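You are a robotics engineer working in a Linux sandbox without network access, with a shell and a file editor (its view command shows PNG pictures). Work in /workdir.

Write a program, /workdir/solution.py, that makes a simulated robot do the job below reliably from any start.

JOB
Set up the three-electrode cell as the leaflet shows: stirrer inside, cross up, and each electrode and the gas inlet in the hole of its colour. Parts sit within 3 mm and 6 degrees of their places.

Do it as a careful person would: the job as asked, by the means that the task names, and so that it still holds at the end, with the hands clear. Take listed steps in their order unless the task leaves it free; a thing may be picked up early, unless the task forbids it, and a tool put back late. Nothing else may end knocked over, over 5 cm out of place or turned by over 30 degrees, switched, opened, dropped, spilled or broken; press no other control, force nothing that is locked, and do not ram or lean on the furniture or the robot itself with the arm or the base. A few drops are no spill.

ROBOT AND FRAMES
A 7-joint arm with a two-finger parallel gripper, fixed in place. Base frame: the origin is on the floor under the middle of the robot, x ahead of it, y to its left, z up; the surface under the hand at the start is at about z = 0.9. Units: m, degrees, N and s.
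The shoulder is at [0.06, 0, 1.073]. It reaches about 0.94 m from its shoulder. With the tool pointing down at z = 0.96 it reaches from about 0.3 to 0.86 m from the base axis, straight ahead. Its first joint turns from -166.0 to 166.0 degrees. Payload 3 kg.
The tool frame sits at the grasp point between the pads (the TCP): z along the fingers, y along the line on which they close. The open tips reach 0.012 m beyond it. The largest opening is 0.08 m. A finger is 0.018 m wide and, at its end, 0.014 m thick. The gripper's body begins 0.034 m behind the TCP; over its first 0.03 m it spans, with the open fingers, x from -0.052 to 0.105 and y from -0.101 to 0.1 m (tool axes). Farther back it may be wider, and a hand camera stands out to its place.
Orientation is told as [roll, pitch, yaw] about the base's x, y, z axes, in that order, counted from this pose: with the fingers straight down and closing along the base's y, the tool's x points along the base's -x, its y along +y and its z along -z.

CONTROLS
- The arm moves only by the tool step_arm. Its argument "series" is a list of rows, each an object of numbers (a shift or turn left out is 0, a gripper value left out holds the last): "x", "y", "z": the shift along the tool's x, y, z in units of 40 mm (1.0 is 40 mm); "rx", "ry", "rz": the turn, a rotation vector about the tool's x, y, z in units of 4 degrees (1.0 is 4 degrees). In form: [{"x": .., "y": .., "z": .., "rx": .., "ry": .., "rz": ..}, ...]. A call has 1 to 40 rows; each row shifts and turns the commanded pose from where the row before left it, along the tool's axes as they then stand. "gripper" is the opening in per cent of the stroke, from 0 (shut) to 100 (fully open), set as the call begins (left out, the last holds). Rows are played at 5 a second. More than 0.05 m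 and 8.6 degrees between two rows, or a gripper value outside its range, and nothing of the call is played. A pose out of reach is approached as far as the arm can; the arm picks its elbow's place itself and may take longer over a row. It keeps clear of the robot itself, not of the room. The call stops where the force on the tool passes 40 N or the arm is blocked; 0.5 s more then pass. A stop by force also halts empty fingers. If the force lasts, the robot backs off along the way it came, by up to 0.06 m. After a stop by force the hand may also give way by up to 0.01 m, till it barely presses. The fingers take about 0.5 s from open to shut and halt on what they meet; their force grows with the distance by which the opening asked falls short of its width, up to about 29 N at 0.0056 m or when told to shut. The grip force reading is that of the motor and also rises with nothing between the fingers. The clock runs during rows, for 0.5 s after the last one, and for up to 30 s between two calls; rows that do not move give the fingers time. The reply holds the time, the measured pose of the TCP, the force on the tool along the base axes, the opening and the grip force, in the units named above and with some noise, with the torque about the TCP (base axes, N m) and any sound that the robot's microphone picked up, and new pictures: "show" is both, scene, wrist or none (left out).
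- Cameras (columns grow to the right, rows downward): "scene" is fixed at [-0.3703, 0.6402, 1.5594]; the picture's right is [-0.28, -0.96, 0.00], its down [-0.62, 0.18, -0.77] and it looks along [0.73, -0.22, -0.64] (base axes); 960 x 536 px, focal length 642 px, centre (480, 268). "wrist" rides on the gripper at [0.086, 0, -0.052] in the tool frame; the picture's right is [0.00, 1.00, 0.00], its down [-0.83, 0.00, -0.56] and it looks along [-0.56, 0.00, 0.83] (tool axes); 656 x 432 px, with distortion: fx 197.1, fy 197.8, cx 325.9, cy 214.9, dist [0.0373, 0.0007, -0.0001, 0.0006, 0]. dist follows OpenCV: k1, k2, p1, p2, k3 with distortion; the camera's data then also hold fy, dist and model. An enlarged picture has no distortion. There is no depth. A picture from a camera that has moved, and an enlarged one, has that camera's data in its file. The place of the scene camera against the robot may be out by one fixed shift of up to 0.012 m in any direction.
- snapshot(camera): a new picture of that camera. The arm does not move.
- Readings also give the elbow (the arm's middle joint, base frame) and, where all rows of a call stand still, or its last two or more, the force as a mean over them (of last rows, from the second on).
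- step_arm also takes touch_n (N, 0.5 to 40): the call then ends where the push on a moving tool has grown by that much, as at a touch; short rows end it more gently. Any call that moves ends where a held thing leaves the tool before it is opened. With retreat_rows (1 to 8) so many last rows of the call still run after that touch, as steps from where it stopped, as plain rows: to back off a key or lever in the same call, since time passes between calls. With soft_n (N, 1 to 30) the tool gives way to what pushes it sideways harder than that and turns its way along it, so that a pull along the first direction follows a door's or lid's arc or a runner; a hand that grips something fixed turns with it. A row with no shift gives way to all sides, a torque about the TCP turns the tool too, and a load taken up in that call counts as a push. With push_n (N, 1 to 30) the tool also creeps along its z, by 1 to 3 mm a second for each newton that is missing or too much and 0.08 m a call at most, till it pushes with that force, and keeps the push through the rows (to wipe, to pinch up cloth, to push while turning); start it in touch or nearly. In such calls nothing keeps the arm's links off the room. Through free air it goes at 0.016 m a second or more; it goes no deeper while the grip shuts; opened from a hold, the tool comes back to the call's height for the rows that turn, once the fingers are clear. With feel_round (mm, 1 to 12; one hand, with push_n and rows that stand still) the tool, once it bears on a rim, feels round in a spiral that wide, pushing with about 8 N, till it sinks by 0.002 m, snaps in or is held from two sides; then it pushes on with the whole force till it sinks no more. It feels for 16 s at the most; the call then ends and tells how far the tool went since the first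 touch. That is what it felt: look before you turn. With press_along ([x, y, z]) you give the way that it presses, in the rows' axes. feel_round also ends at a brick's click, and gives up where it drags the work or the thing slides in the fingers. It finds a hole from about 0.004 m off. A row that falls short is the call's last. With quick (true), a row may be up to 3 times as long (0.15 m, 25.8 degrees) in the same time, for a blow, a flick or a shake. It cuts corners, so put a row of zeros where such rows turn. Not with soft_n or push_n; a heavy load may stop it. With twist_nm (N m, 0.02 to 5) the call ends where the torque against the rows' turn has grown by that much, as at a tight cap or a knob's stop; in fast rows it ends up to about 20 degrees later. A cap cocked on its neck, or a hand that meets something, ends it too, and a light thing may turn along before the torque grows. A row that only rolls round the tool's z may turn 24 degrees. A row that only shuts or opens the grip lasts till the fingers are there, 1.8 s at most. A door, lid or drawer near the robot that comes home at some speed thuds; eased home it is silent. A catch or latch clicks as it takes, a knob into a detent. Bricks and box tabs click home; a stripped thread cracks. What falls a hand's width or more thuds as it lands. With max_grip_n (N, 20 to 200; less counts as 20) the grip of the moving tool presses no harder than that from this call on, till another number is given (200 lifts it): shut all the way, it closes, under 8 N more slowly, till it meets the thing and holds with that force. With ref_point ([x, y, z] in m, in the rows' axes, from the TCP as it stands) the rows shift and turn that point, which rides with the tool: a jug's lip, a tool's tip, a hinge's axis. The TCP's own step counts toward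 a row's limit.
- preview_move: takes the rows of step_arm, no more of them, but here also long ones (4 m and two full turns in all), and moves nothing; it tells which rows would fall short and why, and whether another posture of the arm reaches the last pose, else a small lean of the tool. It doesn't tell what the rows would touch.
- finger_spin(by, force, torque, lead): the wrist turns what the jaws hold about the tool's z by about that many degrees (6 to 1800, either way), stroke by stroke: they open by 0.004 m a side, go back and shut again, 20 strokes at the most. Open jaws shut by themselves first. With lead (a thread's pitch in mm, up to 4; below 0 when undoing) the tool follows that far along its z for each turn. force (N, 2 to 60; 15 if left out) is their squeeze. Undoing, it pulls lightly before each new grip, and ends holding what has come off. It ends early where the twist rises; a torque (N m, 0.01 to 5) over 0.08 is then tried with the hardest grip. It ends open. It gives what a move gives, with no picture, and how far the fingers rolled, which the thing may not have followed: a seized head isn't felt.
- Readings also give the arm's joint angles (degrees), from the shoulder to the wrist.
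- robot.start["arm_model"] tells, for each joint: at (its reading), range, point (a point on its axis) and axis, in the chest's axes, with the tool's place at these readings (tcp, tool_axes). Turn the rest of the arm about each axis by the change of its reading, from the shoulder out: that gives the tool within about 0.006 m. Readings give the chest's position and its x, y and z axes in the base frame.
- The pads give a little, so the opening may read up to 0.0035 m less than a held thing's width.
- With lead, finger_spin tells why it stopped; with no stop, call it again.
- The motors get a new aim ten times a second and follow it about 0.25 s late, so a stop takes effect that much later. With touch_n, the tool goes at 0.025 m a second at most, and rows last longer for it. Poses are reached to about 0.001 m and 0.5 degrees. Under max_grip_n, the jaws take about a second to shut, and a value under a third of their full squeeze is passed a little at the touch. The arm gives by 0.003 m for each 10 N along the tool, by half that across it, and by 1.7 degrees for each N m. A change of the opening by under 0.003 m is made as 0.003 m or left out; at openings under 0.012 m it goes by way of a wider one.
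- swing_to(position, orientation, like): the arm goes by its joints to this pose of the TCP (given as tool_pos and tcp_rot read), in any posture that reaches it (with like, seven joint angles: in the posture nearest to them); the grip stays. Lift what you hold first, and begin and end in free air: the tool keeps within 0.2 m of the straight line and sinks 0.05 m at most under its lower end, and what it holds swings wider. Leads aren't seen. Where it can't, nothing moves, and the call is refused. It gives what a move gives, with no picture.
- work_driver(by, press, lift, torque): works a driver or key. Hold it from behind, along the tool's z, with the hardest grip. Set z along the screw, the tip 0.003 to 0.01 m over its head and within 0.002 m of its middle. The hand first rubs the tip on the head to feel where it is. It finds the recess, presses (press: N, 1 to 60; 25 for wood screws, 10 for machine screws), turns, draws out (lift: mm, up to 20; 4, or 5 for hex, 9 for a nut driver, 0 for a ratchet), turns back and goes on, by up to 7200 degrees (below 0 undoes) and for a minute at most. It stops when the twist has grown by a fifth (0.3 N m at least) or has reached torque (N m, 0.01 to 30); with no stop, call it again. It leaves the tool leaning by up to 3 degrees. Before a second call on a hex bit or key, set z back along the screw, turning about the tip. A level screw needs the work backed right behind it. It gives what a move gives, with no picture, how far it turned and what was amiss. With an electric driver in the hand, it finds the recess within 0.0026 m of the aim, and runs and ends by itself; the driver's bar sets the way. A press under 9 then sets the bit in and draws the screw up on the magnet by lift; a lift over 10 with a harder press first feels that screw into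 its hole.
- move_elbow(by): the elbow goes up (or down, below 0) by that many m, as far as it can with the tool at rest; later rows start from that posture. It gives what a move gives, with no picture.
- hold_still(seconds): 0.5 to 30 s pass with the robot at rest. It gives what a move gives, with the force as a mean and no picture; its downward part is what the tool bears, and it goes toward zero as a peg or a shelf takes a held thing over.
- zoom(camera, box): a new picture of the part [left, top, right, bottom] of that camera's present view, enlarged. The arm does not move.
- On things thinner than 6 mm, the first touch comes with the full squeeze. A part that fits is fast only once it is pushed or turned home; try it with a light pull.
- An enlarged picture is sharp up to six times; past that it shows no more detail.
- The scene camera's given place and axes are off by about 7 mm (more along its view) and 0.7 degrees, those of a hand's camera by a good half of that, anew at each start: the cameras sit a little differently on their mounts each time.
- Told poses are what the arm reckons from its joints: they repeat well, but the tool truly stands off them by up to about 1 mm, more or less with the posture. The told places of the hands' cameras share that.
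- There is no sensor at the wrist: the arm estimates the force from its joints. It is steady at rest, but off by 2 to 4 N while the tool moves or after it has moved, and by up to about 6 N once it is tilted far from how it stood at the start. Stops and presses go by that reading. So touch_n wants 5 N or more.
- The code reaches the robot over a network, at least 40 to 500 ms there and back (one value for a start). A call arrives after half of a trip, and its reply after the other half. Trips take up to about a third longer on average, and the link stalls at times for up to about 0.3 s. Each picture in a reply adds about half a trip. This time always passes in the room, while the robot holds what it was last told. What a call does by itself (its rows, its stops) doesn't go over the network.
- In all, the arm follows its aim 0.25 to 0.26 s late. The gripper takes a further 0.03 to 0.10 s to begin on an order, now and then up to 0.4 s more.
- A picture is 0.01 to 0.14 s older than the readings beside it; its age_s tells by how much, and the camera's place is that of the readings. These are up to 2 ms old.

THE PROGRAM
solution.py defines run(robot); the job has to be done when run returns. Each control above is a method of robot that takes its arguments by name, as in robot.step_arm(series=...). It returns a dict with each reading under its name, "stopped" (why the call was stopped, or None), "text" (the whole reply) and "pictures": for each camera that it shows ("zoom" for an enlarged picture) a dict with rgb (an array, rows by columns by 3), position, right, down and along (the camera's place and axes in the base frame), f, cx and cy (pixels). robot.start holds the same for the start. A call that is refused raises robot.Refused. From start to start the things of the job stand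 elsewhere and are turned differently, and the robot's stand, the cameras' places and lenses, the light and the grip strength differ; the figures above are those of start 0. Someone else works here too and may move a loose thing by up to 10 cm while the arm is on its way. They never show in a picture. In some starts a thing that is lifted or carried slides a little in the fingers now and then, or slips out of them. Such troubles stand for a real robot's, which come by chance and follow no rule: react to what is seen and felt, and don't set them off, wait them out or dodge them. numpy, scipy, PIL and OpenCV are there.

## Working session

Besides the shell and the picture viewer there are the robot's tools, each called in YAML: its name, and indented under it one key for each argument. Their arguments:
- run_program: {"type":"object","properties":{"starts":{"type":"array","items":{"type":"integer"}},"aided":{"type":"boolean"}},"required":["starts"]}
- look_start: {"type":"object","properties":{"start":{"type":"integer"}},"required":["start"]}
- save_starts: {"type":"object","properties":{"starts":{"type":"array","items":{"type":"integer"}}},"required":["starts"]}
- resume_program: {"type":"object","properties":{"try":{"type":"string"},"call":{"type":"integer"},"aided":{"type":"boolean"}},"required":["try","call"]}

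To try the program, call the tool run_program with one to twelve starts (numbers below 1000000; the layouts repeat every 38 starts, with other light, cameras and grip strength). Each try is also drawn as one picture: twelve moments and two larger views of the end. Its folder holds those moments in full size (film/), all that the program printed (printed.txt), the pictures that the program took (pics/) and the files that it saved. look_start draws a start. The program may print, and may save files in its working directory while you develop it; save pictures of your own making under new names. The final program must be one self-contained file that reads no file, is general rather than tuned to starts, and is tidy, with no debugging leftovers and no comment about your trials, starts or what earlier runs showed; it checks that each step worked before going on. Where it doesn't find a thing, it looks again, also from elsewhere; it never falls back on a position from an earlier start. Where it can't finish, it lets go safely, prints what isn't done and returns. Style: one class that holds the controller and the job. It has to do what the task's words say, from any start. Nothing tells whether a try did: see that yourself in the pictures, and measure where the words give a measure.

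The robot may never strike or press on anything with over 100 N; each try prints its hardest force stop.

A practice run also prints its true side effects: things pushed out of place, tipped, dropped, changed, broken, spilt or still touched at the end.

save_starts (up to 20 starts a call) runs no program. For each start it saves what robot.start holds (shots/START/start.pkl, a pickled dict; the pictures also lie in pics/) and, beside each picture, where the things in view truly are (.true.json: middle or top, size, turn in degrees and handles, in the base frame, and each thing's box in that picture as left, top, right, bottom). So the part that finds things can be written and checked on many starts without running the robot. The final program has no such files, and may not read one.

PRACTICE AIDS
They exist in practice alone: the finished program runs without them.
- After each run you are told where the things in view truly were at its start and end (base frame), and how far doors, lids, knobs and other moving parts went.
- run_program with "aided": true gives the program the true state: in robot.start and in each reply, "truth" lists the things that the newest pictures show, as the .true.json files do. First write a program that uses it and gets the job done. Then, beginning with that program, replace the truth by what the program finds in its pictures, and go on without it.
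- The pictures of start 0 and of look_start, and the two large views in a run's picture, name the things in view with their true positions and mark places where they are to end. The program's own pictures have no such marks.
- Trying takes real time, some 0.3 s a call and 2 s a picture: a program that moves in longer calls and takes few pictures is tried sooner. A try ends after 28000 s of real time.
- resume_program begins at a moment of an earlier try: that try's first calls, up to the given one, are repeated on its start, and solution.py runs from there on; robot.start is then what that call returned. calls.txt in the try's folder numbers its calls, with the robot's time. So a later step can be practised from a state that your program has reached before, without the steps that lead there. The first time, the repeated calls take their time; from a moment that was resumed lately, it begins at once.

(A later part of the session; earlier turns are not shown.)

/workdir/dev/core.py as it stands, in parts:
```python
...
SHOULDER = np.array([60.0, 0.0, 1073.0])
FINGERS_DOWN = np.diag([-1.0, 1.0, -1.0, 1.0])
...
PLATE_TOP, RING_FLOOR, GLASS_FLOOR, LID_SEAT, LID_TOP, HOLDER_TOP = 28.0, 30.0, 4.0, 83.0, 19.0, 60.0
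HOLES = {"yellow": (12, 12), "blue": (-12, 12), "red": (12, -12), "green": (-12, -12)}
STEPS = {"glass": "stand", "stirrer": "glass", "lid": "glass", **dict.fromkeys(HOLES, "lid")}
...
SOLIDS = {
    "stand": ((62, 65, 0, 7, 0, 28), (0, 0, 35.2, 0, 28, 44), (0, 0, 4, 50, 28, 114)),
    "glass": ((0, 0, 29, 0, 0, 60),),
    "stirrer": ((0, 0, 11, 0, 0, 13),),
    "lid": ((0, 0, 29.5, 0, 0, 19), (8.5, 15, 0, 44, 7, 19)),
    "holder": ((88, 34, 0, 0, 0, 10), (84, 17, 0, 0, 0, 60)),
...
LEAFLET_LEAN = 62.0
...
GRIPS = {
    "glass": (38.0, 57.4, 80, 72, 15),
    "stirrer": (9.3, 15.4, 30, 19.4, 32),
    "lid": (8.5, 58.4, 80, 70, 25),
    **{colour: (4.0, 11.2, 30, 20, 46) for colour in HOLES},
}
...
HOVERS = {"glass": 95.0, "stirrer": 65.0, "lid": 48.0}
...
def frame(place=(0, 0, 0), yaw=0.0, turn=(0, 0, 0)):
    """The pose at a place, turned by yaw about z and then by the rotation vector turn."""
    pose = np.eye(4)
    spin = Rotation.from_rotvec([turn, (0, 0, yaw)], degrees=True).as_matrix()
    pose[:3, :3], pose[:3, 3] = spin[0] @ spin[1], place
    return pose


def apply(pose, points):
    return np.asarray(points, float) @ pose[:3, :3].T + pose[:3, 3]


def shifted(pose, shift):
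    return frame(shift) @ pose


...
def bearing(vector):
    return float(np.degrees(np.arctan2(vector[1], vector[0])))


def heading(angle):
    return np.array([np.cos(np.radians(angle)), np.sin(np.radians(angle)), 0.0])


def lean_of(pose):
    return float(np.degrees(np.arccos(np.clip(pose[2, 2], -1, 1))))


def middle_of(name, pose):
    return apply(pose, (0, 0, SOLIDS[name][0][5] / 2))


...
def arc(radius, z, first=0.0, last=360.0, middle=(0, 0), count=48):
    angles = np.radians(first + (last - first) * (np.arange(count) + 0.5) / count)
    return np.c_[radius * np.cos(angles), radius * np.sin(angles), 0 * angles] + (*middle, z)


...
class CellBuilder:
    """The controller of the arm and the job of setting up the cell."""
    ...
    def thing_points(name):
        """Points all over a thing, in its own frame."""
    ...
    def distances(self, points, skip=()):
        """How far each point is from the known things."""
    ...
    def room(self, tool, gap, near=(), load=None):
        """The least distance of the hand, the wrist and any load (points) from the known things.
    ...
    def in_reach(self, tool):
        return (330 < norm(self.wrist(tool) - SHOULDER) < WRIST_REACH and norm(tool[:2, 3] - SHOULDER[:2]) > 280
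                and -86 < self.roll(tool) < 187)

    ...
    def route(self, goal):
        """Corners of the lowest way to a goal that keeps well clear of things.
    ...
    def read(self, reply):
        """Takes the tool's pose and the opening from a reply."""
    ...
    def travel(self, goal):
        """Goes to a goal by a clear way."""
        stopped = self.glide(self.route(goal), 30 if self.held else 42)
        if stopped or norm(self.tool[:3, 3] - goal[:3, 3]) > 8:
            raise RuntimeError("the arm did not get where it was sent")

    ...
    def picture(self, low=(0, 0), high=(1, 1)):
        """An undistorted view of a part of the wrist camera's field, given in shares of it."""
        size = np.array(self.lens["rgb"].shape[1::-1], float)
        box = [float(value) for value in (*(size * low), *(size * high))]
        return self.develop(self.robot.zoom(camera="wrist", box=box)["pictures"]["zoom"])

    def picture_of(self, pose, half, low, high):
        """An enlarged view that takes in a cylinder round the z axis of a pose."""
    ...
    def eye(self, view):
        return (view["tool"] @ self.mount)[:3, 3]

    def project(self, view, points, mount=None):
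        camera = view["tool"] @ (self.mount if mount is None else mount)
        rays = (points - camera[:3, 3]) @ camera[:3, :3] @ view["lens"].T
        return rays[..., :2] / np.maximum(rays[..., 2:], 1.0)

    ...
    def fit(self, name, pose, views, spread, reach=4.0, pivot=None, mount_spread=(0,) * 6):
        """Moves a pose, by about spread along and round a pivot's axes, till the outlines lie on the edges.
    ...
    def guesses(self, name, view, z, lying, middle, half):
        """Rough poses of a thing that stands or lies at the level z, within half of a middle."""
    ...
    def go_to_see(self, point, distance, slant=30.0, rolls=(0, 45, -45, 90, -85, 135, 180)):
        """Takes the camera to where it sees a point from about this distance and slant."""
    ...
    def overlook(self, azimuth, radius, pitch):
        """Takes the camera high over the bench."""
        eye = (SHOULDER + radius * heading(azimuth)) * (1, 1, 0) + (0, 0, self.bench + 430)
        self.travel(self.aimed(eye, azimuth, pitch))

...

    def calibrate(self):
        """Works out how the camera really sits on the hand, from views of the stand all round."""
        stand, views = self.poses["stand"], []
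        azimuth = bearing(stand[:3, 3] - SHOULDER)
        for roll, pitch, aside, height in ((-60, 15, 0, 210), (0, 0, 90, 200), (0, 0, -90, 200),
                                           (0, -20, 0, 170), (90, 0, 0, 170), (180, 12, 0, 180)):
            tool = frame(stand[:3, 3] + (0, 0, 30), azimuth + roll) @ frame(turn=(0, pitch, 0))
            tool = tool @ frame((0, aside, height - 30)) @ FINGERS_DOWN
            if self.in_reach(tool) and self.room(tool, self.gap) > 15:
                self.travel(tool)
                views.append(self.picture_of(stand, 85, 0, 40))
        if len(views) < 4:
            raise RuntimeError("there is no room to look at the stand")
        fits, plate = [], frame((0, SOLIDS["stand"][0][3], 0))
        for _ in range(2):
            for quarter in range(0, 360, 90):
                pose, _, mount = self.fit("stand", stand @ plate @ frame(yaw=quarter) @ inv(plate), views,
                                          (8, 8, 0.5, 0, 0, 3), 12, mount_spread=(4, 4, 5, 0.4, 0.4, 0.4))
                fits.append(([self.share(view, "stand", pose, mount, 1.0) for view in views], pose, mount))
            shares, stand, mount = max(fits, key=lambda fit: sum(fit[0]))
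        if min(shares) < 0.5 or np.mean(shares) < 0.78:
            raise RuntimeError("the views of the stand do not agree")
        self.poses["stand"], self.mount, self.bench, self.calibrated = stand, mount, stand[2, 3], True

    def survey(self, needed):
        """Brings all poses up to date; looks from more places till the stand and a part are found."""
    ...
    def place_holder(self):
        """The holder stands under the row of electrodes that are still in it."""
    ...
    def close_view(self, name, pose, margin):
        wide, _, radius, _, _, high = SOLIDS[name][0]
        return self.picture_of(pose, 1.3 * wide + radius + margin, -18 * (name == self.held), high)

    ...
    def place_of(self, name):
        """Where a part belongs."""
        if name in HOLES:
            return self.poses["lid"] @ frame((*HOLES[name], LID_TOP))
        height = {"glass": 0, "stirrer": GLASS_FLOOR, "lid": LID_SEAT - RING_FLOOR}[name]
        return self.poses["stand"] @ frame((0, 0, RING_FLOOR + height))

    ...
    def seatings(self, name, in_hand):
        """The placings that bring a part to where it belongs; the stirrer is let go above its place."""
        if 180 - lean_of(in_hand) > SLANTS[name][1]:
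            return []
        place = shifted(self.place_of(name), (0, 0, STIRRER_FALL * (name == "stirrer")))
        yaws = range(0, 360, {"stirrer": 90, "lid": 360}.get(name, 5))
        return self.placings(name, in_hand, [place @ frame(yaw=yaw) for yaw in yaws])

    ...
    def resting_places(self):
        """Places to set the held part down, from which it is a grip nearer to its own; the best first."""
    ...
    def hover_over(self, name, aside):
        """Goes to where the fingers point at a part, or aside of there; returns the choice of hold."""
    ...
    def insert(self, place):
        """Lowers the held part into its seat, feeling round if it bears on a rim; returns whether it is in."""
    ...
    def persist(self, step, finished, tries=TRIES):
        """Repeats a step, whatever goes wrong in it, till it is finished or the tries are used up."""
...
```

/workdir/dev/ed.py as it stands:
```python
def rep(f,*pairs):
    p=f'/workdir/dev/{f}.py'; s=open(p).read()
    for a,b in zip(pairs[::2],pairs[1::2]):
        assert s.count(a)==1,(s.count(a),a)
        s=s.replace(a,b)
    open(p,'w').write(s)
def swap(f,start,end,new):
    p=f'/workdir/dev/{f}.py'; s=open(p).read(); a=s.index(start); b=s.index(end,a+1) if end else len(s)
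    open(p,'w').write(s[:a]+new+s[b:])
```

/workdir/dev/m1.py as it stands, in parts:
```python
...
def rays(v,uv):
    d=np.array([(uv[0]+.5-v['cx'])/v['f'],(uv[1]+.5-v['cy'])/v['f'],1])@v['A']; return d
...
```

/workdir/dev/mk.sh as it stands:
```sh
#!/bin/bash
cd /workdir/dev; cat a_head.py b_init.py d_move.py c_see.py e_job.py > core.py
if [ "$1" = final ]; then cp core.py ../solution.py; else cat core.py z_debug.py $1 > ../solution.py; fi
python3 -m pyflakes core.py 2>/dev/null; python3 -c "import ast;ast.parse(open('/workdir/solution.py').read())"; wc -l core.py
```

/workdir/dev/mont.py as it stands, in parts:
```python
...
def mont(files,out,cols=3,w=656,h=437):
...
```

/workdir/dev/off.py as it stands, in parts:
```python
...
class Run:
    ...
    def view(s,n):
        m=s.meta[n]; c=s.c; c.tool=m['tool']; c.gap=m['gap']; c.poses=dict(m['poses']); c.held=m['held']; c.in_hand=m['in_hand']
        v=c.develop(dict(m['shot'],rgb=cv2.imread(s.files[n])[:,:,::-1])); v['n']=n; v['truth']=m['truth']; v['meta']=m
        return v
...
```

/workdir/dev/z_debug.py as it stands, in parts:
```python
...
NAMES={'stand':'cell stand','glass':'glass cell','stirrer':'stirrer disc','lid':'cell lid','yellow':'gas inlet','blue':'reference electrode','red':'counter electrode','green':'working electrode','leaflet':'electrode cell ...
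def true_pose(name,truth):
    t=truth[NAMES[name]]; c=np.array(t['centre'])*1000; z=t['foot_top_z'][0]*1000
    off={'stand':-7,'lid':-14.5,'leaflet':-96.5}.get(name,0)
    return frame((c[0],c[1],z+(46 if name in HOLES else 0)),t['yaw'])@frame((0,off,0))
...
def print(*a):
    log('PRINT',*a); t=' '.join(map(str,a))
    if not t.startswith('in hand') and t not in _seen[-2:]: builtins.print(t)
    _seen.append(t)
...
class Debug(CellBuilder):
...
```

View /tmp/m.png

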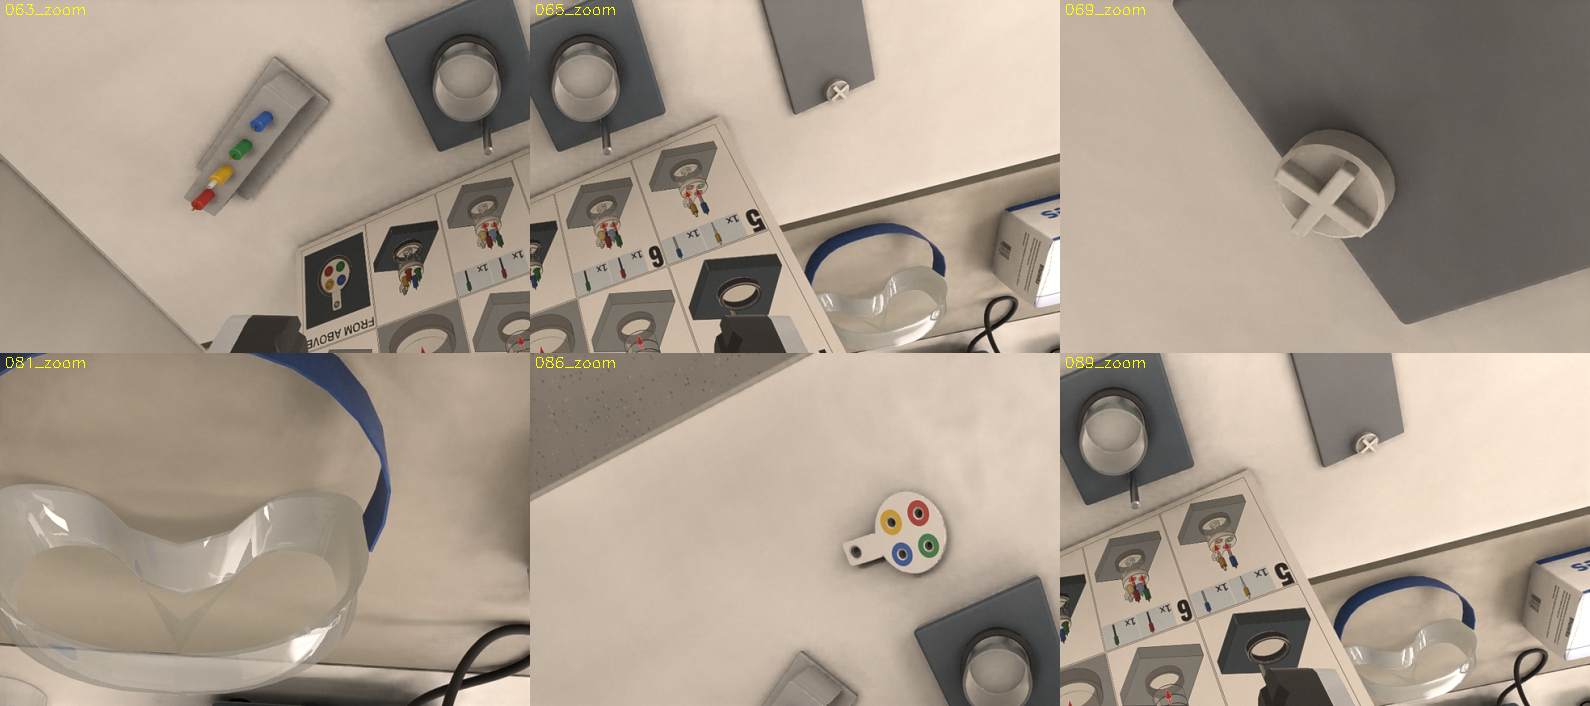

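save_starts:
  starts: [20,21,22,23,24,25,26,27,28,29,30,31]

```text
shots/20: start.pkl, pics/000_scene.true.json, pics/000_wrist.true.json
shots/21: start.pkl, pics/000_scene.true.json, pics/000_wrist.true.json
shots/22: start.pkl, pics/000_scene.true.json, pics/000_wrist.true.json
shots/23: start.pkl, pics/000_scene.true.json, pics/000_wrist.true.json
shots/24: start.pkl, pics/000_scene.true.json, pics/000_wrist.true.json
shots/25: start.pkl, pics/000_scene.true.json, pics/000_wrist.true.json
shots/26: start.pkl, pics/000_scene.true.json, pics/000_wrist.true.json
shots/27: start.pkl, pics/000_scene.true.json, pics/000_wrist.true.json
shots/28: start.pkl, pics/000_scene.true.json, pics/000_wrist.true.json
shots/29: start.pkl, pics/000_scene.true.json, pics/000_wrist.true.json
shots/30: start.pkl, pics/000_scene.true.json, pics/000_wrist.true.json
shots/31: start.pkl, pics/000_scene.true.json, pics/000_wrist.true.json
```

```bash
cd /workdir; cat > /tmp/lay.py <<'E'
import json,glob,numpy as np
def load(k):
    T={}
    for f in glob.glob(f'/workdir/shots/{k}/pics/*.true.json'):
        d=json.load(open(f)); d=d if isinstance(d,list) else d.get('things',d.get('truth'))
        for t in d: T[t['name']]=t
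    return T
if __name__=='__main__':
  for k in range(32):
    T=load(k); s=f'{k:2d} '
    R=T.get('lid rest')
    for n in ('cell stand','glass cell','stirrer disc','cell lid'):
        t=T.get(n)
        if t is None: s+=f'{n[-5:]} ? | '; continue
        c=np.array(t['centre'])*1000; d=''
        if R:
            a=np.radians(R['yaw']); v=c[:2]-np.array(R['centre'][:2])*1000; v=np.array([[np.cos(a),np.sin(a)],[-np.sin(a),np.cos(a)]])@v
            d=f' d{np.max(np.abs(v)-np.array(R["size"][:2])*500):.0f}'
        s+=f'{n.split()[-1] if n.startswith("cell") else n.split()[0]} r{np.hypot(c[0]-60,c[1]):.0f}{d}'+(f' z{t["foot_top_z"][0]*1000:.0f} t{t["tilt"]}' if t['tilt'] or t['foot_top_z'][0]>0.9005 else '')+' | '
    print(s)
  print(R)
E
python3 /tmp/lay.py
```

```text
 0 stand r605 | glass r607 | stirrer r702 | lid r741 | 
 1 stand r630 | glass r703 | stirrer r913 | lid r619 | 
 2 stand r648 | glass r822 | stirrer r763 | lid r826 z906 t0 | 
 3 stand r615 | glass r765 | stirrer r676 | lid r561 | 
 4 stand r574 d178 | glass r740 d93 | stirrer r689 d51 | lid r825 d91 | 
 5 stand r616 | glass r645 | stirrer r730 | lid r807 | 
 6 stand r578 d220 | glass r737 d61 | stirrer r722 d30 | lid r449 d98 | 
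 7 stand r627 | glass r434 | stirrer r546 | lid r783 | 
 8 stand r543 d164 | glass r657 d215 | stirrer r563 d62 | lid r612 d122 | 
 9 stand r674 | glass r586 | stirrer r877 z906 t0 | lid r678 | 
10 stand r623 | glass r575 | stirrer r718 | l lid ? | 
11 stand r639 | glass r558 | stirrer r712 | lid r660 | 
12 stand r666 | glass r616 | stirrer r682 | lid r913 z906 t0 | 
13 stand r610 | glass r767 | stirrer r699 | lid r761 z899 t8 | 
14 stand r695 | glass r769 | stirrer r845 | lid r724 | 
15 stand r528 d241 | glass r536 d127 | stirrer r435 d176 | lid r630 d-17 z906 t0 | 
16 stand r583 d230 | glass r618 d78 | stirrer r552 d57 | lid r772 d24 | 
17 stand r619 | glass r725 | stirrer r574 | lid r633 | 
18 stand r491 d210 | glass r677 d133 | stirrer r754 d62 | lid r494 d100 | 
19 stand r615 | glass r662 | stirrer r480 | lid r549 | 
20 stand r445 | glass r628 | stirrer r597 | lid r514 | 
21 stand r485 | glass r543 | stirrer r703 | lid r602 | 
22 stand r557 | glass r468 | stirrer r546 | lid r872 z893 t10 | 
23 stand r586 | glass r676 | stirrer r632 | lid r561 | 
24 stand r525 | glass r498 | stirrer r845 z906 t0 | lid r617 | 
25 stand r719 | glass r537 | stirrer r697 | lid r761 z906 t0 | 
26 stand r595 | glass r413 | stirrer r667 z906 t0 | lid r493 | 
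27 stand r670 | glass r512 | stirrer r564 | lid r735 z906 t0 | 
28 stand r563 | glass r549 | stirrer r570 | lid r656 | 
29 stand r638 d275 | glass r704 d59 | stirrer r577 d128 | lid r764 d-9 z906 t0 | 
30 stand r718 | glass r731 | stirrer r823 z898 t29 | lid r637 | 
31 stand r612 | glass r734 | stirrer r722 | lid r745 z906 t0 | 
None
```

```bash
cd /workdir; python3 - <<'E'
exec(open('dev/ed.py').read())
swap('e_job','''    def calibrate(self):''','''        if len(views) < 4:''','''    def vantages(self, point):
        """Poses of the tool that show a point from all round, each moved as little as reach and room ask."""
        azimuth = bearing(point - SHOULDER)
        changes = sorted(itertools.product((0, 30, 60, 90, 130), (0, 30, 60), (0, 12, 24, 36)), key=sum)
        for roll, pitch, aside, height in ((-60, 15, 0, 180), (0, 0, 90, 170), (0, 0, -90, 170),
                                           (0, -20, 0, 140), (90, 0, 0, 140), (180, 12, 0, 150)):
            for back, up, lean in changes:
                pivot = frame(point - back * heading(azimuth), azimuth) @ frame(turn=(0, -lean, 0))
                tool = pivot @ frame(yaw=roll) @ frame(turn=(0, pitch, 0)) @ frame((0, aside, height + up))
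                tool = tool @ FINGERS_DOWN
                ray = apply(inv(tool @ self.mount), point)
                if ray[2] > 0.8 * norm(ray) and self.in_reach(tool) and self.room(tool, self.gap) > 15:
                    yield tool
                    break

    def calibrate(self):
        """Works out how the camera really sits on the hand, from views of the stand all round."""
        stand, views = self.poses["stand"], []
        for tool in self.vantages(apply(stand, (0, 0, RING_FLOOR))):
            self.travel(tool)
            views.append(self.picture_of(stand, 85, 0, 40))
''')
E
cat > /tmp/mc.py <<'E'
exec(open('/workdir/dev/off.py').read())
sys.path.insert(0,'/tmp'); from lay import load
def truth(k):
    T=load(k)
    for d in sorted(glob.glob('/workdir/runs/*/views.pkl')):
        if int(d.split('start')[1].split('/')[0])%38==k and any(NAMES[n] not in T for n in NAMES):
            try: m=pickle.load(open(d,'rb'))[0]
            except Exception: continue
            for v in m[:14]:
                for n,t in v.get('truth',{}).items(): T.setdefault(n,t)
    return T
EXTRA={20:(471,665,-59),21:(548,660,-44),22:(636,534,-46),23:(637,605,-44),24:(466,678,-45),26:(325,779,8),27:(549,690,-40),28:(561,615,-40),29:(523,758,-46),30:(755,643,-50),31:(536,749,-45),25:(690,690,-45)}
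def world(k):
    T=truth(k); c=CellBuilder(_rb)
    if NAMES['leaflet'] not in T and k in EXTRA: T[NAMES['leaflet']]=dict(centre=[EXTRA[k][0]/1e3,EXTRA[k][1]/1e3,1],yaw=EXTRA[k][2],foot_top_z=[.9,1])
    for n in NAMES:
        if NAMES[n] in T and n!='holder': c.poses[n]=true_pose(n,T)
    if 'leaflet' in c.poses: c.poses['leaflet']=c.poses['leaflet']@frame(turn=(LEAFLET_LEAN,0,0))
    c.place_holder(); c.feet=[p[:2,3] for p in c.poses.values()]
    return c
def jiggle(c,name,rng):
    old=c.poses[name]
    for _ in range(200):
        new=shifted(old,rng.uniform(60,100)*heading(rng.uniform(0,360)))@frame(yaw=rng.uniform(-30,30))
        pts=apply(new,c.thing_points(name))
        if c.distances(pts,(name,)).min()>5: c.poses[name]=new; return
if __name__=='__main__':
    W={k:world(k) for k in range(32)}; pickle.dump({k:c.poses for k,c in W.items()},open('/tmp/worlds.pkl','wb'))
    print({k:[n for n in NAMES if n not in c.poses] for k,c in W.items() if len(c.poses)<10})
    rng=np.random.default_rng(0); from collections import Counter; cnt=Counter()
    for k,c in W.items():
        base=dict(c.poses)
        for j in range(12):
            c.poses=dict(base)
            if j: jiggle(c,'stand',rng)
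            n=len(list(c.vantages(apply(c.poses['stand'],(0,0,30))))); cnt[n]+=1
            if n<6: print(k,j,n,round(norm(c.poses['stand'][:2,3]-SHOULDER[:2])),end=' | ')
    print(cnt)
E
time python3 /tmp/mc.py
```

```text
{}
8 6 5 465 | 8 7 5 473 | 8 10 5 468 | 8 11 5 465 | 15 4 5 473 | 15 5 5 468 | 15 7 5 455 | 15 10 5 470 | 18 1 5 411 | 18 4 5 445 | 18 7 5 464 | 18 8 5 404 | 18 10 5 451 | 18 11 5 473 | 20 0 5 451 | 20 1 5 393 | 20 2 4 360 | 20 3 4 383 | 20 4 4 384 | 20 5 4 371 | 20 6 4 383 | 20 7 5 429 | 20 8 5 394 | 20 9 4 374 | 20 10 5 421 | 20 11 4 380 | 21 2 5 404 | 21 3 5 426 | 21 7 5 462 | 21 9 5 451 | 21 10 4 388 | 22 6 5 474 | 22 10 5 462 | 24 4 5 434 | 24 9 5 445 | 24 10 5 431 | 28 7 5 472 | Counter({6: 347, 5: 29, 4: 8})
real	0m8.621s
user	0m8.400s
sys	0m0.221s
```

```bash
cd /workdir; python3 - <<'E'
exec(open('dev/ed.py').read())
rep('e_job','''        changes = sorted(itertools.product((0, 30, 60, 90, 130), (0, 30, 60), (0, 12, 24, 36)), key=sum)
''','''        changes = itertools.product((0, 30, 60, 90, 130, -30, -60), (0, 30, 60), (0, 12, 24, 36, -12, -24))
        changes = sorted(changes, key=lambda change: np.abs(change).sum())
''')
E
time python3 /tmp/mc.py; cat > /tmp/mc2.py <<'E'
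exec(open('/tmp/mc.py').read().split("if __name__")[0])
from multiprocessing import Pool
W=pickle.load(open('/tmp/worlds.pkl','rb'))
class Sim(CellBuilder):
    def travel(s,goal): s.route(goal); s.tool=goal
def trial(a):
    k,j,who=a; rng=np.random.default_rng(1000*k+j); c=Sim(_rb); c.poses=dict(W[k]); c.feet=[p[:2,3] for p in c.poses.values()]; out=[]
    if who: jiggle(c,who,rng)
    c.overlook(bearing(c.poses['stand'][:3,3]-SHOULDER),480,3)
    for name in STEPS:
        if who not in ('stand',name): 
            c.poses[name]=c.place_of(name); continue
        try:
            for t in range(5):
                c.gap=80; c.overlook(bearing(c.poses['stand'][:3,3]-SHOULDER),480,3)
                c.hover_over(name,True); grip,op,place=c.hover_over(name,False)
                if place is not None: out.append(f'{name}:draw'); c.poses[name]=place; continue
                c.picked_from=c.poses.pop(name); c.tool=shifted(c.picked_from@grip,(0,0,71 if name in HOLES else 30)); c.held=name; c.in_hand=inv(grip); c.gap=GRIPS[name][1]
                s=c.seatings(name,c.in_hand)
                if s:
                    c.travel(shifted(s[0][1],(0,0,HOVERS.get(name,68)))@inv(c.in_hand)); c.held=None; c.poses[name]=c.place_of(name); c.tool=s[0][1]@inv(c.in_hand)@frame((0,0,-60))
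                    c.go_to_see(apply(c.poses[name],(0,0,SOLIDS[name][0][5])),170,{"glass":12,"stirrer":6}.get(name,30)); break
                p=next(c.resting_places(),None); out.append(f'{name}:relay')
                if p is None: raise RuntimeError('no resting place')
                c.travel(shifted(p,(0,0,30))@inv(c.in_hand)); c.poses[name]=p; c.held=None
            else: raise RuntimeError('loop')
        except RuntimeError as e:
            out.append(f'FAIL {name}: {e}'); c.held=None; c.poses[name]=c.place_of(name)
    return f'{k} {j} {who} r{norm(W[k][who][:2,3]-SHOULDER[:2]):.0f}' +f' stand r{norm(c.poses["stand"][:2,3]-SHOULDER[:2]):.0f} '+' '.join(out)
if __name__=='__main__':
    jobs=eval(sys.argv[1])
    with Pool(2) as p:
        for l in p.imap_unordered(trial,jobs): print(l,flush=True)
E
OMP_NUM_THREADS=1 OPENBLAS_NUM_THREADS=1 timeout 560 python3 /tmp/mc2.py "[(k,j,'stand') for j in range(4) for k in range(32)]" > /tmp/mc2.txt; wc -l /tmp/mc2.txt; grep -c FAIL /tmp/mc2.txt; grep FAIL /tmp/mc2.txt | cut -c1-220
```

```text
{}
Counter({6: 384})
70 /tmp/mc2.txt
0
real	0m11.347s
user	0m11.433s
sys	0m0.092s
```

```bash
cd /workdir; grep -E "relay|draw" /tmp/mc2.txt | cut -c1-120 | head -20; cp -r dev /tmp/devsnap; (OMP_NUM_THREADS=1 OPENBLAS_NUM_THREADS=1 nohup nice python3 /tmp/mc2.py "[(k,j,w) for j in range(4) for k in range(32) for w in ('glass','stirrer','lid')]" > /tmp/mc3.txt 2>&1 &); sleep 5; cat > dev/x7.py <<'E'
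# pictures of the stirrer from several places
def _run(s):
    s.persist(s.get_bearings, lambda: s.calibrated, 5)
    s.survey("glass")
    T=s.robot.truth[NAMES['stirrer']]; print(T); ctr=np.array(T['centre'])*1000
    az=bearing(s.poses["stand"][:3,3]-SHOULDER)
    for aside,radius,pitch in ((24,500,3),(8,400,15)):
        s.overlook(az+aside,radius,pitch)
        for corner in itertools.product((0.14,0.46),(0,0.28)): s.picture(corner,np.add(corner,0.4))
    for yaw in (0,90):
        s.poses['stirrer']=frame((*ctr[:2],s.bench),yaw/2)
        for aside,margin in ((True,25),(False,8)):
            s.hover_over('stirrer',aside); s.close_view('stirrer',s.poses['stirrer'],margin)
Debug.run=_run
E
dev/mk.sh x7.py
```

```text
1 0 stand r623 stand r546 stirrer:draw stirrer:relay
9 0 stand r672 stand r609 stirrer:relay
12 0 stand r671 stand r716 lid:draw
14 0 stand r702 stand r767 stirrer:draw stirrer:relay
24 0 stand r519 stand r450 stirrer:relay
30 0 stand r712 stand r640 stirrer:relay
1 1 stand r623 stand r557 stirrer:draw stirrer:relay
9 1 stand r672 stand r692 stirrer:relay
11 1 stand r632 stand r614 stirrer:relay
12 1 stand r671 stand r605 lid:draw
14 1 stand r702 stand r618 stirrer:relay
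22 1 stand r553 stand r621 stirrer:relay
24 1 stand r519 stand r488 stirrer:relay
30 1 stand r712 stand r727 stirrer:relay
1 2 stand r623 stand r565 stirrer:draw stirrer:relay
1367 core.py
```

run_program:
  starts: [30,26,24,68,64]
  aided: true

```text
start 30: the program ran to its end; ended at 74 s after 39 calls; force stops 0; side effects: none; picture: runs/035_start30/film.png
truly, at the start (base frame, m): cell stand middle [0.561, 0.515, 0.957], turned -59.0 degrees; glass cell middle [0.405, 0.644, 0.93], turned 44.0 degrees; stirrer disc middle [0.409, 0.745, 0.91], turned -45.0 degrees; cell lid middle [0.317, 0.583, 0.909], turned 44.0 degrees; reference electrode middle [0.664, 0.428, 0.953], turned -37.0 degrees; working electrode middle [0.696, 0.404, 0.953], turned -37.0 degrees; gas inlet middle [0.728, 0.38, 0.954], turned -37.0 degrees; counter electrode middle [0.76, 0.356, 0.953], turned -37.0 degrees
truly, at the end (base frame, m): cell stand middle [0.561, 0.515, 0.957], turned -59.0 degrees; glass cell middle [0.405, 0.644, 0.93], turned 44.0 degrees; stirrer disc middle [0.409, 0.745, 0.91], turned -45.0 degrees; cell lid middle [0.317, 0.583, 0.909], turned 44.0 degrees; reference electrode middle [0.664, 0.428, 0.953], turned -37.0 degrees; working electrode middle [0.696, 0.404, 0.953], turned -37.0 degrees; gas inlet middle [0.728, 0.38, 0.954], turned -37.0 degrees; counter electrode middle [0.76, 0.356, 0.953], turned -37.0 degrees; lid rest middle [0.364, 0.772, 0.903], turned -58.0 degrees; electrode cell leaflet middle [0.755, 0.643, 1.033], turned -50.0 degrees; safety goggles middle [0.622, 1.004, 0.937], turned 140.0 degrees; wash bottle middle [0.798, 0.87, 1.005], turned 165.0 degrees
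{'name': 'stirrer disc', 'centre': [0.409, 0.745, 0.91], 'size': [0.022, 0.022, 0.013], 'yaw': -45.0, 'tilt': 29, 'foot_top_z': [0.898, 0.922]}
cpu 25 t 73 calls 39

start 26: the program ran to its end; ended at 63 s after 39 calls; force stops 0; side effects: none; picture: runs/035_start26/film.png
truly, at the start (base frame, m): cell stand middle [0.251, 0.563, 0.957], turned 3.0 degrees; glass cell middle [0.028, 0.412, 0.93], turned 43.0 degrees; stirrer disc middle [0.011, 0.665, 0.913], turned 124.0 degrees; cell lid middle [0.301, 0.43, 0.909], turned -94.0 degrees; reference electrode middle [0.444, 0.527, 0.953], turned 27.0 degrees; working electrode middle [0.479, 0.545, 0.953], turned 27.0 degrees; gas inlet middle [0.515, 0.563, 0.954], turned 27.0 degrees; counter electrode middle [0.551, 0.581, 0.953], turned 27.0 degrees; electrode holder middle [0.497, 0.554, 0.93], turned 27.0 degrees
truly, at the end (base frame, m): cell stand middle [0.251, 0.563, 0.957], turned 3.0 degrees; glass cell middle [0.028, 0.412, 0.93], turned 43.0 degrees; stirrer disc middle [0.011, 0.665, 0.913], turned 124.0 degrees; cell lid middle [0.301, 0.43, 0.909], turned -94.0 degrees; reference electrode middle [0.444, 0.527, 0.953], turned 27.0 degrees; working electrode middle [0.479, 0.545, 0.953], turned 27.0 degrees; gas inlet middle [0.515, 0.563, 0.954], turned 27.0 degrees; counter electrode middle [0.551, 0.581, 0.953], turned 27.0 degrees; lid rest middle [0.023, 0.602, 0.903], turned 9.0 degrees; safety goggles middle [-0.02, 0.95, 0.937], turned -175.0 degrees; electrode cell leaflet middle [0.325, 0.779, 1.033], turned 8.0 degrees; wash bottle middle [0.2, 0.979, 1.005], turned -150.0 degrees; box of nitrile gloves middle [-0.3, 0.955, 0.933], turned -178.0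 degrees
{'name': 'stirrer disc', 'centre': [0.011, 0.665, 0.913], 'size': [0.022, 0.022, 0.013], 'yaw': 124.0, 'tilt': 0, 'foot_top_z': [0.906, 0.919]}
cpu 21 t 62 calls 39

start 24: the program ran to its end; ended at 79 s after 39 calls; force stops 0; side effects: none; picture: runs/035_start24/film.png
truly, at the start (base frame, m): cell stand middle [0.267, 0.483, 0.957], turned -44.0 degrees; glass cell middle [0.086, 0.497, 0.93], turned 58.0 degrees; stirrer disc middle [0.207, 0.832, 0.913], turned -172.0 degrees; cell lid middle [0.195, 0.602, 0.909], turned -147.0 degrees; reference electrode middle [0.347, 0.381, 0.953], turned -49.0 degrees; working electrode middle [0.373, 0.35, 0.953], turned -49.0 degrees; gas inlet middle [0.399, 0.32, 0.954], turned -49.0 degrees; counter electrode middle [0.425, 0.29, 0.953], turned -49.0 degrees
truly, at the end (base frame, m): cell stand middle [0.267, 0.483, 0.957], turned -44.0 degrees; glass cell middle [0.086, 0.497, 0.93], turned 58.0 degrees; stirrer disc middle [0.207, 0.832, 0.913], turned -172.0 degrees; cell lid middle [0.195, 0.602, 0.909], turned -147.0 degrees; reference electrode middle [0.347, 0.381, 0.953], turned -49.0 degrees; working electrode middle [0.373, 0.35, 0.953], turned -49.0 degrees; gas inlet middle [0.399, 0.32, 0.954], turned -49.0 degrees; counter electrode middle [0.425, 0.29, 0.953], turned -49.0 degrees; lid rest middle [0.175, 0.818, 0.903], turned -45.0 degrees; electrode cell leaflet middle [0.466, 0.678, 1.033], turned -45.0 degrees; safety goggles middle [0.41, 1.004, 0.937], turned 140.0 degrees; wash bottle middle [0.586, 0.87, 1.005], turned 165.0 degrees; box of nitrile gloves middle [0.216, 1.206, 0.933], turned 137.0 degrees
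{'name': 'stirrer disc', 'centre': [0.207, 0.832, 0.913], 'size': [0.022, 0.022, 0.013], 'yaw': -172.0, 'tilt': 0, 'foot_top_z': [0.906, 0.919]}
cpu 24 t 78 calls 39

start 68: the program ran to its end; ended at 82 s after 39 calls; force stops 0; side effects: none; picture: runs/035_start68/film.png
truly, at the start (base frame, m): cell stand middle [0.561, 0.515, 0.957], turned -59.0 degrees; glass cell middle [0.405, 0.644, 0.93], turned 44.0 degrees; stirrer disc middle [0.409, 0.745, 0.91], turned -45.0 degrees; cell lid middle [0.317, 0.583, 0.909], turned 44.0 degrees; reference electrode middle [0.664, 0.428, 0.953], turned -37.0 degrees; working electrode middle [0.696, 0.404, 0.953], turned -37.0 degrees; gas inlet middle [0.728, 0.38, 0.954], turned -37.0 degrees; counter electrode middle [0.76, 0.356, 0.953], turned -37.0 degrees; electrode holder middle [0.712, 0.392, 0.93], turned -37.0 degrees
truly, at the end (base frame, m): cell stand middle [0.561, 0.515, 0.957], turned -59.0 degrees; glass cell middle [0.405, 0.644, 0.93], turned 44.0 degrees; stirrer disc middle [0.409, 0.745, 0.91], turned -45.0 degrees; cell lid middle [0.317, 0.583, 0.909], turned 44.0 degrees; lid rest middle [0.364, 0.772, 0.903], turned -58.0 degrees; electrode cell leaflet middle [0.755, 0.643, 1.033], turned -50.0 degrees; safety goggles middle [0.622, 1.004, 0.937], turned 140.0 degrees; wash bottle middle [0.798, 0.87, 1.005], turned 165.0 degrees
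{'name': 'stirrer disc', 'centre': [0.409, 0.745, 0.91], 'size': [0.022, 0.022, 0.013], 'yaw': -45.0, 'tilt': 29, 'foot_top_z': [0.898, 0.922]}
cpu 25 t 81 calls 39

start 64: the program ran to its end; ended at 64 s after 39 calls; force stops 0; side effects: none; picture: runs/035_start64/film.png
truly, at the start (base frame, m): cell stand middle [0.251, 0.563, 0.957], turned 3.0 degrees; glass cell middle [0.028, 0.412, 0.93], turned 43.0 degrees; stirrer disc middle [0.011, 0.665, 0.913], turned 124.0 degrees; cell lid middle [0.301, 0.43, 0.909], turned -94.0 degrees; reference electrode middle [0.444, 0.527, 0.953], turned 27.0 degrees; working electrode middle [0.479, 0.545, 0.953], turned 27.0 degrees; gas inlet middle [0.515, 0.563, 0.954], turned 27.0 degrees; counter electrode middle [0.551, 0.581, 0.953], turned 27.0 degrees; lid rest middle [0.023, 0.602, 0.903], turned 9.0 degrees
truly, at the end (base frame, m): cell stand middle [0.251, 0.563, 0.957], turned 3.0 degrees; glass cell middle [0.028, 0.412, 0.93], turned 43.0 degrees; stirrer disc middle [0.011, 0.665, 0.913], turned 124.0 degrees; cell lid middle [0.301, 0.43, 0.909], turned -94.0 degrees; reference electrode middle [0.444, 0.527, 0.953], turned 27.0 degrees; working electrode middle [0.479, 0.545, 0.953], turned 27.0 degrees; gas inlet middle [0.515, 0.563, 0.954], turned 27.0 degrees; counter electrode middle [0.551, 0.581, 0.953], turned 27.0 degrees; lid rest middle [0.023, 0.602, 0.903], turned 9.0 degrees; safety goggles middle [-0.02, 0.95, 0.937], turned -175.0 degrees; electrode cell leaflet middle [0.325, 0.779, 1.033], turned 8.0 degrees; wash bottle middle [0.2, 0.979, 1.005], turned -150.0 degrees; box of nitrile gloves middle [-0.3, 0.955, 0.933], turned -178.0 degrees
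{'name': 'stirrer disc', 'centre': [0.011, 0.665, 0.913], 'size': [0.022, 0.022, 0.013], 'yaw': 124.0, 'tilt': 0, 'foot_top_z': [0.906, 0.919]}
cpu 19 t 64 calls 39
```

```bash
cd /workdir; cat > /tmp/s1.py <<'E'
exec(open('/workdir/dev/off.py').read())
ims=[]
for run in ('035_start30','035_start68','035_start26'):
    r=Run(run); c=r.c; k=0
    for n in list(r.meta)[7:-1]:
        v=r.view(n); ctr=np.array(v['truth']['stirrer disc']['centre'])*1000
        u=c.project(v,ctr[None])[0]; h=int(22*v['lens'][0,0]/norm(c.eye(v)-ctr)); close=norm(c.eye(v)-ctr)<300
        if 10<u[0]<646 and 10<u[1]<422 and (close or k<2):
            k+=1; im=np.clip(v['rgb']*190,0,255).astype(np.uint8)[:,:,::-1]; im=cv2.copyMakeBorder(im,h,h,h,h,0); x,y=u.astype(int)+h
            im=cv2.resize(im[y-h:y+h,x-h:x+h],(260,260),interpolation=cv2.INTER_CUBIC); cv2.putText(im,f'{run[9:]} {n} d{norm(c.eye(v)-ctr):.0f}',(4,20),0,.6,(0,0,255),2); ims.append(im)
mont(ims,'/tmp/m.png',6,260,260)
E
python3 /tmp/s1.py; cat /tmp/mc3.txt | wc -l; grep FAIL /tmp/mc3.txt
```

```text
166
22 0 lid r861 stand r553 FAIL lid: there is no room to grip the lid
1 1 stirrer r913 stand r623 FAIL stirrer: there is no room to grip the stirrer
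```

View /tmp/m.png

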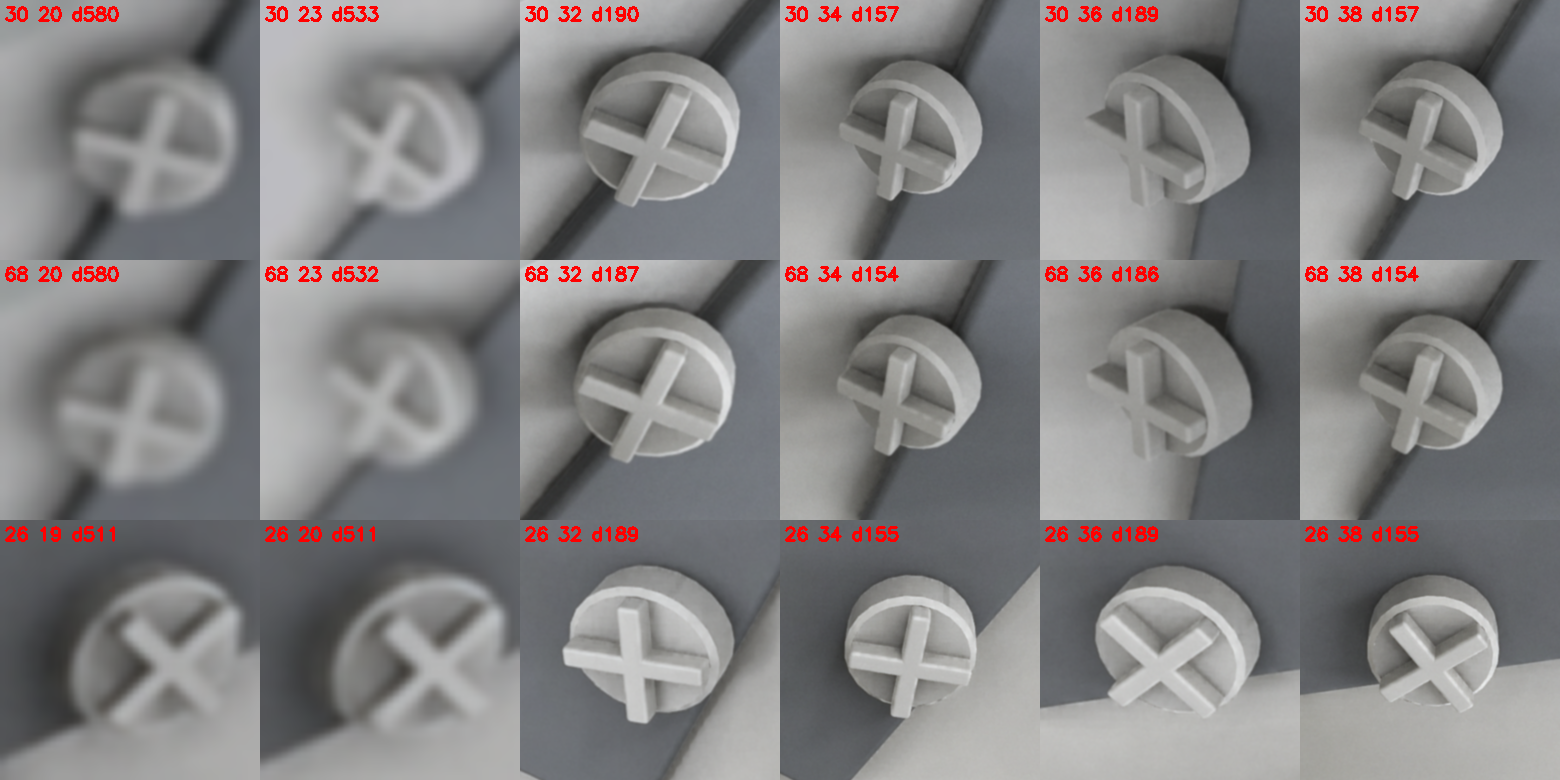

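```bash
cd /workdir; cat > /tmp/s2.py <<'E'
exec(open('/workdir/dev/off.py').read())
base=CellBuilder.outlines
def variant(extra):
    def f(name,eye):
        o=base(name,eye); near=bearing(eye)
        if name=='stirrer' and extra>=1: o=o+[("either",arc(10.9,0.4,near-60,near+60,count=12))]
        if name=='stirrer' and extra>=2: o=o+[("dark",arc(9.8,8.3,near-70,near+70,count=14))]
        return o
    return staticmethod(f)
cases=[]
for run in ('035_start30','035_start68','035_start26','035_start64','035_start24'):
    cases+=[(run,(32,34)),(run,(36,38))]
for run in sorted(os.listdir('/workdir/runs')):
    if run[:3] in('031','032'):
        f=[f for f in Run(run).fits if f[0]=='stirrer' and len(f[1])==2]
        if f: cases.append((run,tuple(f[0][1])))
res={}
for run,ns in cases:
    r=Run(run); c=r.c; views=[r.view(n) for n in ns]; T=views[-1]['truth']['stirrer disc']; ctr=np.array(T['centre'])*1000; line_=f'{run} t{T["tilt"]}'
    for extra in (0,1,2):
        CellBuilder.outlines=variant(extra); S=[]
        for v in views:
            best=(0,None,0)
            for g in c.guesses('stirrer',v,c.bench,False,ctr,25):
                for k,turn in enumerate([(0,0,0)]+[22*heading(a) for a in range(0,360,60)]):
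                    g2=frame(apply(g,(0,0,13)),turn=turn)@frame(yaw=bearing(g[:3,0]))@frame((0,0,-13))
                    p,s,_=c.fit('stirrer',g2,[v],(6,6,4,8,8,10),3)
                    if s>best[0]+0.03*(k>0): best=(s,p,k)
            S.append(best)
        if any(b[1] is None for b in S): line_+=' | none'; continue
        pts=[middle_of('stirrer',b[1]) for b in S]; rays=[(p-c.eye(v))/norm(p-c.eye(v)) for p,v in zip(pts,views)]
        L=np.linalg.lstsq(np.c_[rays[0],-rays[1]],pts[1]-pts[0],rcond=None)[0]; p=shifted(S[1][1],rays[1]*L[1])
        p,s,_=c.fit('stirrer',p,views,(3,3,3,8,8,5),2)
        line_+=f' | {S[0][0]:.2f}/{S[0][2]} {S[1][0]:.2f}/{S[1][2]} -> {s:.2f} t{lean_of(p):.0f}'+(f'@{bearing(p[:3,2]):.0f}' if T['tilt'] else '')+f' dz{(middle_of("stirrer",p)-ctr)[2]-(c.bench-900):.1f}'
    print(line_,flush=True)
E
python3 /tmp/s2.py
```

```text
035_start30 t29 | 0.79/1 0.45/3 -> 0.19 t17@35 dz-18.1 | 0.80/1 0.42/0 -> 0.24 t3@-167 dz-3.5 | 0.81/1 0.34/4 -> 0.26 t23@114 dz-9.9
035_start30 t29 | none | none | none
035_start68 t29 | 0.92/0 0.76/2 -> 0.69 t29@-61 dz1.0 | 0.93/1 0.78/1 -> 0.76 t29@-64 dz1.1 | 0.91/1 0.74/1 -> 0.64 t29@-64 dz1.1
035_start68 t29 | none | none | none
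035_start26 t0 | 0.98/0 0.87/6 -> 0.79 t4 dz-0.5 | 0.99/0 0.86/1 -> 0.81 t4 dz-0.5 | 0.92/0 0.83/2 -> 0.72 t4 dz-0.4
035_start26 t0 | 1.00/0 0.95/0 -> 0.95 t1 dz-1.1 | 1.00/0 0.96/0 -> 0.92 t3 dz-0.9 | 0.91/0 0.98/0 -> 0.77 t2 dz-0.8
035_start64 t0 | 0.98/0 0.94/5 -> 0.89 t1 dz-1.3 | 0.99/0 0.91/0 -> 0.91 t2 dz-1.2 | 0.92/0 0.91/3 -> 0.84 t2 dz-1.2
035_start64 t0 | 1.00/0 0.94/0 -> 0.94 t1 dz-0.9 | 1.00/0 0.95/0 -> 0.95 t2 dz-0.8 | 0.92/0 0.95/0 -> 0.86 t2 dz-0.8
035_start24 t0 | 0.98/0 1.00/0 -> 0.98 t1 dz0.4 | 0.99/4 1.00/0 -> 0.99 t2 dz0.5 | 0.90/4 0.89/0 -> 0.90 t1 dz0.6
035_start24 t0 | 0.95/0 0.97/2 -> 0.39 t8 dz-0.7 | 0.91/2 0.92/0 -> 0.43 t1 dz0.2 | 0.75/0 0.81/0 -> 0.47 t2 dz0.0
031_start38 t0 | 1.00/4 0.98/2 -> 0.90 t1 dz-0.1 | 0.96/0 0.95/0 -> 0.77 t1 dz-0.2 | 0.83/3 0.89/0 -> 0.77 t3 dz0.0
031_start40 t0 | 0.95/0 0.82/0 -> 0.74 t1 dz-1.3 | 0.89/0 0.78/0 -> 0.80 t2 dz-1.0 | 0.80/0 0.83/0 -> 0.77 t2 dz-0.9
031_start41 t0 | 0.95/3 0.97/0 -> 0.89 t2 dz-0.2 | 0.91/0 0.95/0 -> 0.88 t3 dz0.1 | 0.81/0 0.89/0 -> 0.77 t3 dz-0.0
031_start43 t0 | 1.00/0 0.98/0 -> 0.92 t2 dz0.5 | 0.96/0 0.96/0 -> 0.96 t1 dz0.7 | 0.86/3 0.91/0 -> 0.84 t2 dz0.6
031_start44 t0 | 1.00/0 0.98/0 -> 0.85 t2 dz-0.6 | 0.99/0 0.99/0 -> 0.88 t2 dz-0.6 | 0.84/0 0.91/0 -> 0.70 t3 dz-0.6
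031_start45 t0 | 0.98/0 0.98/0 -> 0.90 t1 dz-0.9 | 0.93/0 0.99/0 -> 0.89 t2 dz-1.0 | 0.81/0 0.91/0 -> 0.80 t2 dz-1.0
031_start46 t0 | 1.00/0 1.00/0 -> 0.98 t1 dz-0.6 | 0.97/0 0.99/0 -> 0.84 t1 dz-0.6 | 0.93/0 0.85/0 -> 0.83 t1 dz-0.6
031_start47 t0 | 1.00/0 1.00/0 -> 1.00 t2 dz-0.3 | 1.00/5 1.00/0 -> 1.00 t1 dz-0.3 | 0.89/4 0.97/2 -> 0.89 t1 dz-0.3
031_start48 t0 | 0.98/0 1.00/0 -> 0.89 t2 dz-0.8 | 0.89/0 0.95/0 -> 0.84 t1 dz-0.8 | 0.83/3 0.92/3 -> 0.74 t2 dz-0.7
031_start51 t0 | 1.00/0 1.00/0 -> 0.87 t3 dz0.3 | 0.97/0 0.96/0 -> 0.82 t2 dz0.3 | 0.84/0 0.88/0 -> 0.69 t3 dz0.2
031_start53 t0 | 0.94/3 0.98/0 -> 0.82 t1 dz-1.6 | 0.93/0 0.96/0 -> 0.82 t1 dz-1.5 | 0.85/4 0.90/0 -> 0.74 t1 dz-1.5
032_start39 t0 | 0.98/0 0.94/0 -> 0.95 t1 dz-1.1 | 0.97/0 0.92/0 -> 0.84 t1 dz-1.1 | 0.85/0 0.94/2 -> 0.85 t4 dz-1.2
032_start42 t0 | 1.00/0 1.00/2 -> 0.87 t2 dz-0.3 | 0.93/0 0.96/0 -> 0.86 t2 dz-0.4 | 0.78/0 0.91/0 -> 0.75 t2 dz-0.4
032_start49 t0 | 1.00/0 1.00/0 -> 0.77 t2 dz-0.2 | 0.96/0 1.00/0 -> 0.72 t3 dz-0.2 | 0.85/0 0.92/1 -> 0.66 t2 dz-0.1
032_start50 t0 | none | none | none
032_start52 t0 | 1.00/1 0.98/0 -> 0.89 t2 dz0.4 | 0.99/0 0.97/0 -> 0.85 t2 dz0.5 | 0.90/0 0.97/2 -> 0.81 t2 dz0.5
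032_start54 t0 | 0.92/0 0.97/0 -> 0.85 t3 dz-1.0 | 0.93/3 0.96/3 -> 0.84 t2 dz-0.9 | 0.81/0 0.92/3 -> 0.78 t3 dz-0.9
032_start55 t0 | 0.97/6 0.97/0 -> 0.87 t1 dz-0.2 | 0.92/0 0.92/0 -> 0.86 t4 dz-0.1 | 0.77/0 0.90/0 -> 0.80 t3 dz0.0
032_start56 t0 | 0.90/3 1.00/0 -> 0.84 t1 dz-0.6 | 0.91/0 0.95/0 -> 0.84 t2 dz-0.6 | 0.77/0 0.93/4 -> 0.73 t2 dz-0.6
032_start57 t0 | 0.95/3 1.00/0 -> 0.85 t2 dz0.0 | 0.88/0 0.93/0 -> 0.70 t3 dz0.1 | 0.84/0 0.90/2 -> 0.68 t3 dz0.1
032_start79 t0 | 0.97/3 1.00/1 -> 0.73 t4 dz-0.1 | 0.93/0 0.97/0 -> 0.76 t2 dz-0.1 | 0.81/2 0.92/0 -> 0.58 t2 dz0.1
032_start81 t0 | 0.97/3 1.00/0 -> 0.89 t1 dz-0.1 | 0.93/0 0.95/0 -> 0.85 t1 dz0.0 | 0.78/0 0.88/0 -> 0.77 t2 dz0.0
032_start82 t0 | 0.95/5 0.98/0 -> 0.85 t1 dz-0.3 | 0.95/0 0.99/0 -> 0.78 t1 dz-0.3 | 0.84/0 0.93/5 -> 0.75 t1 dz-0.4
```

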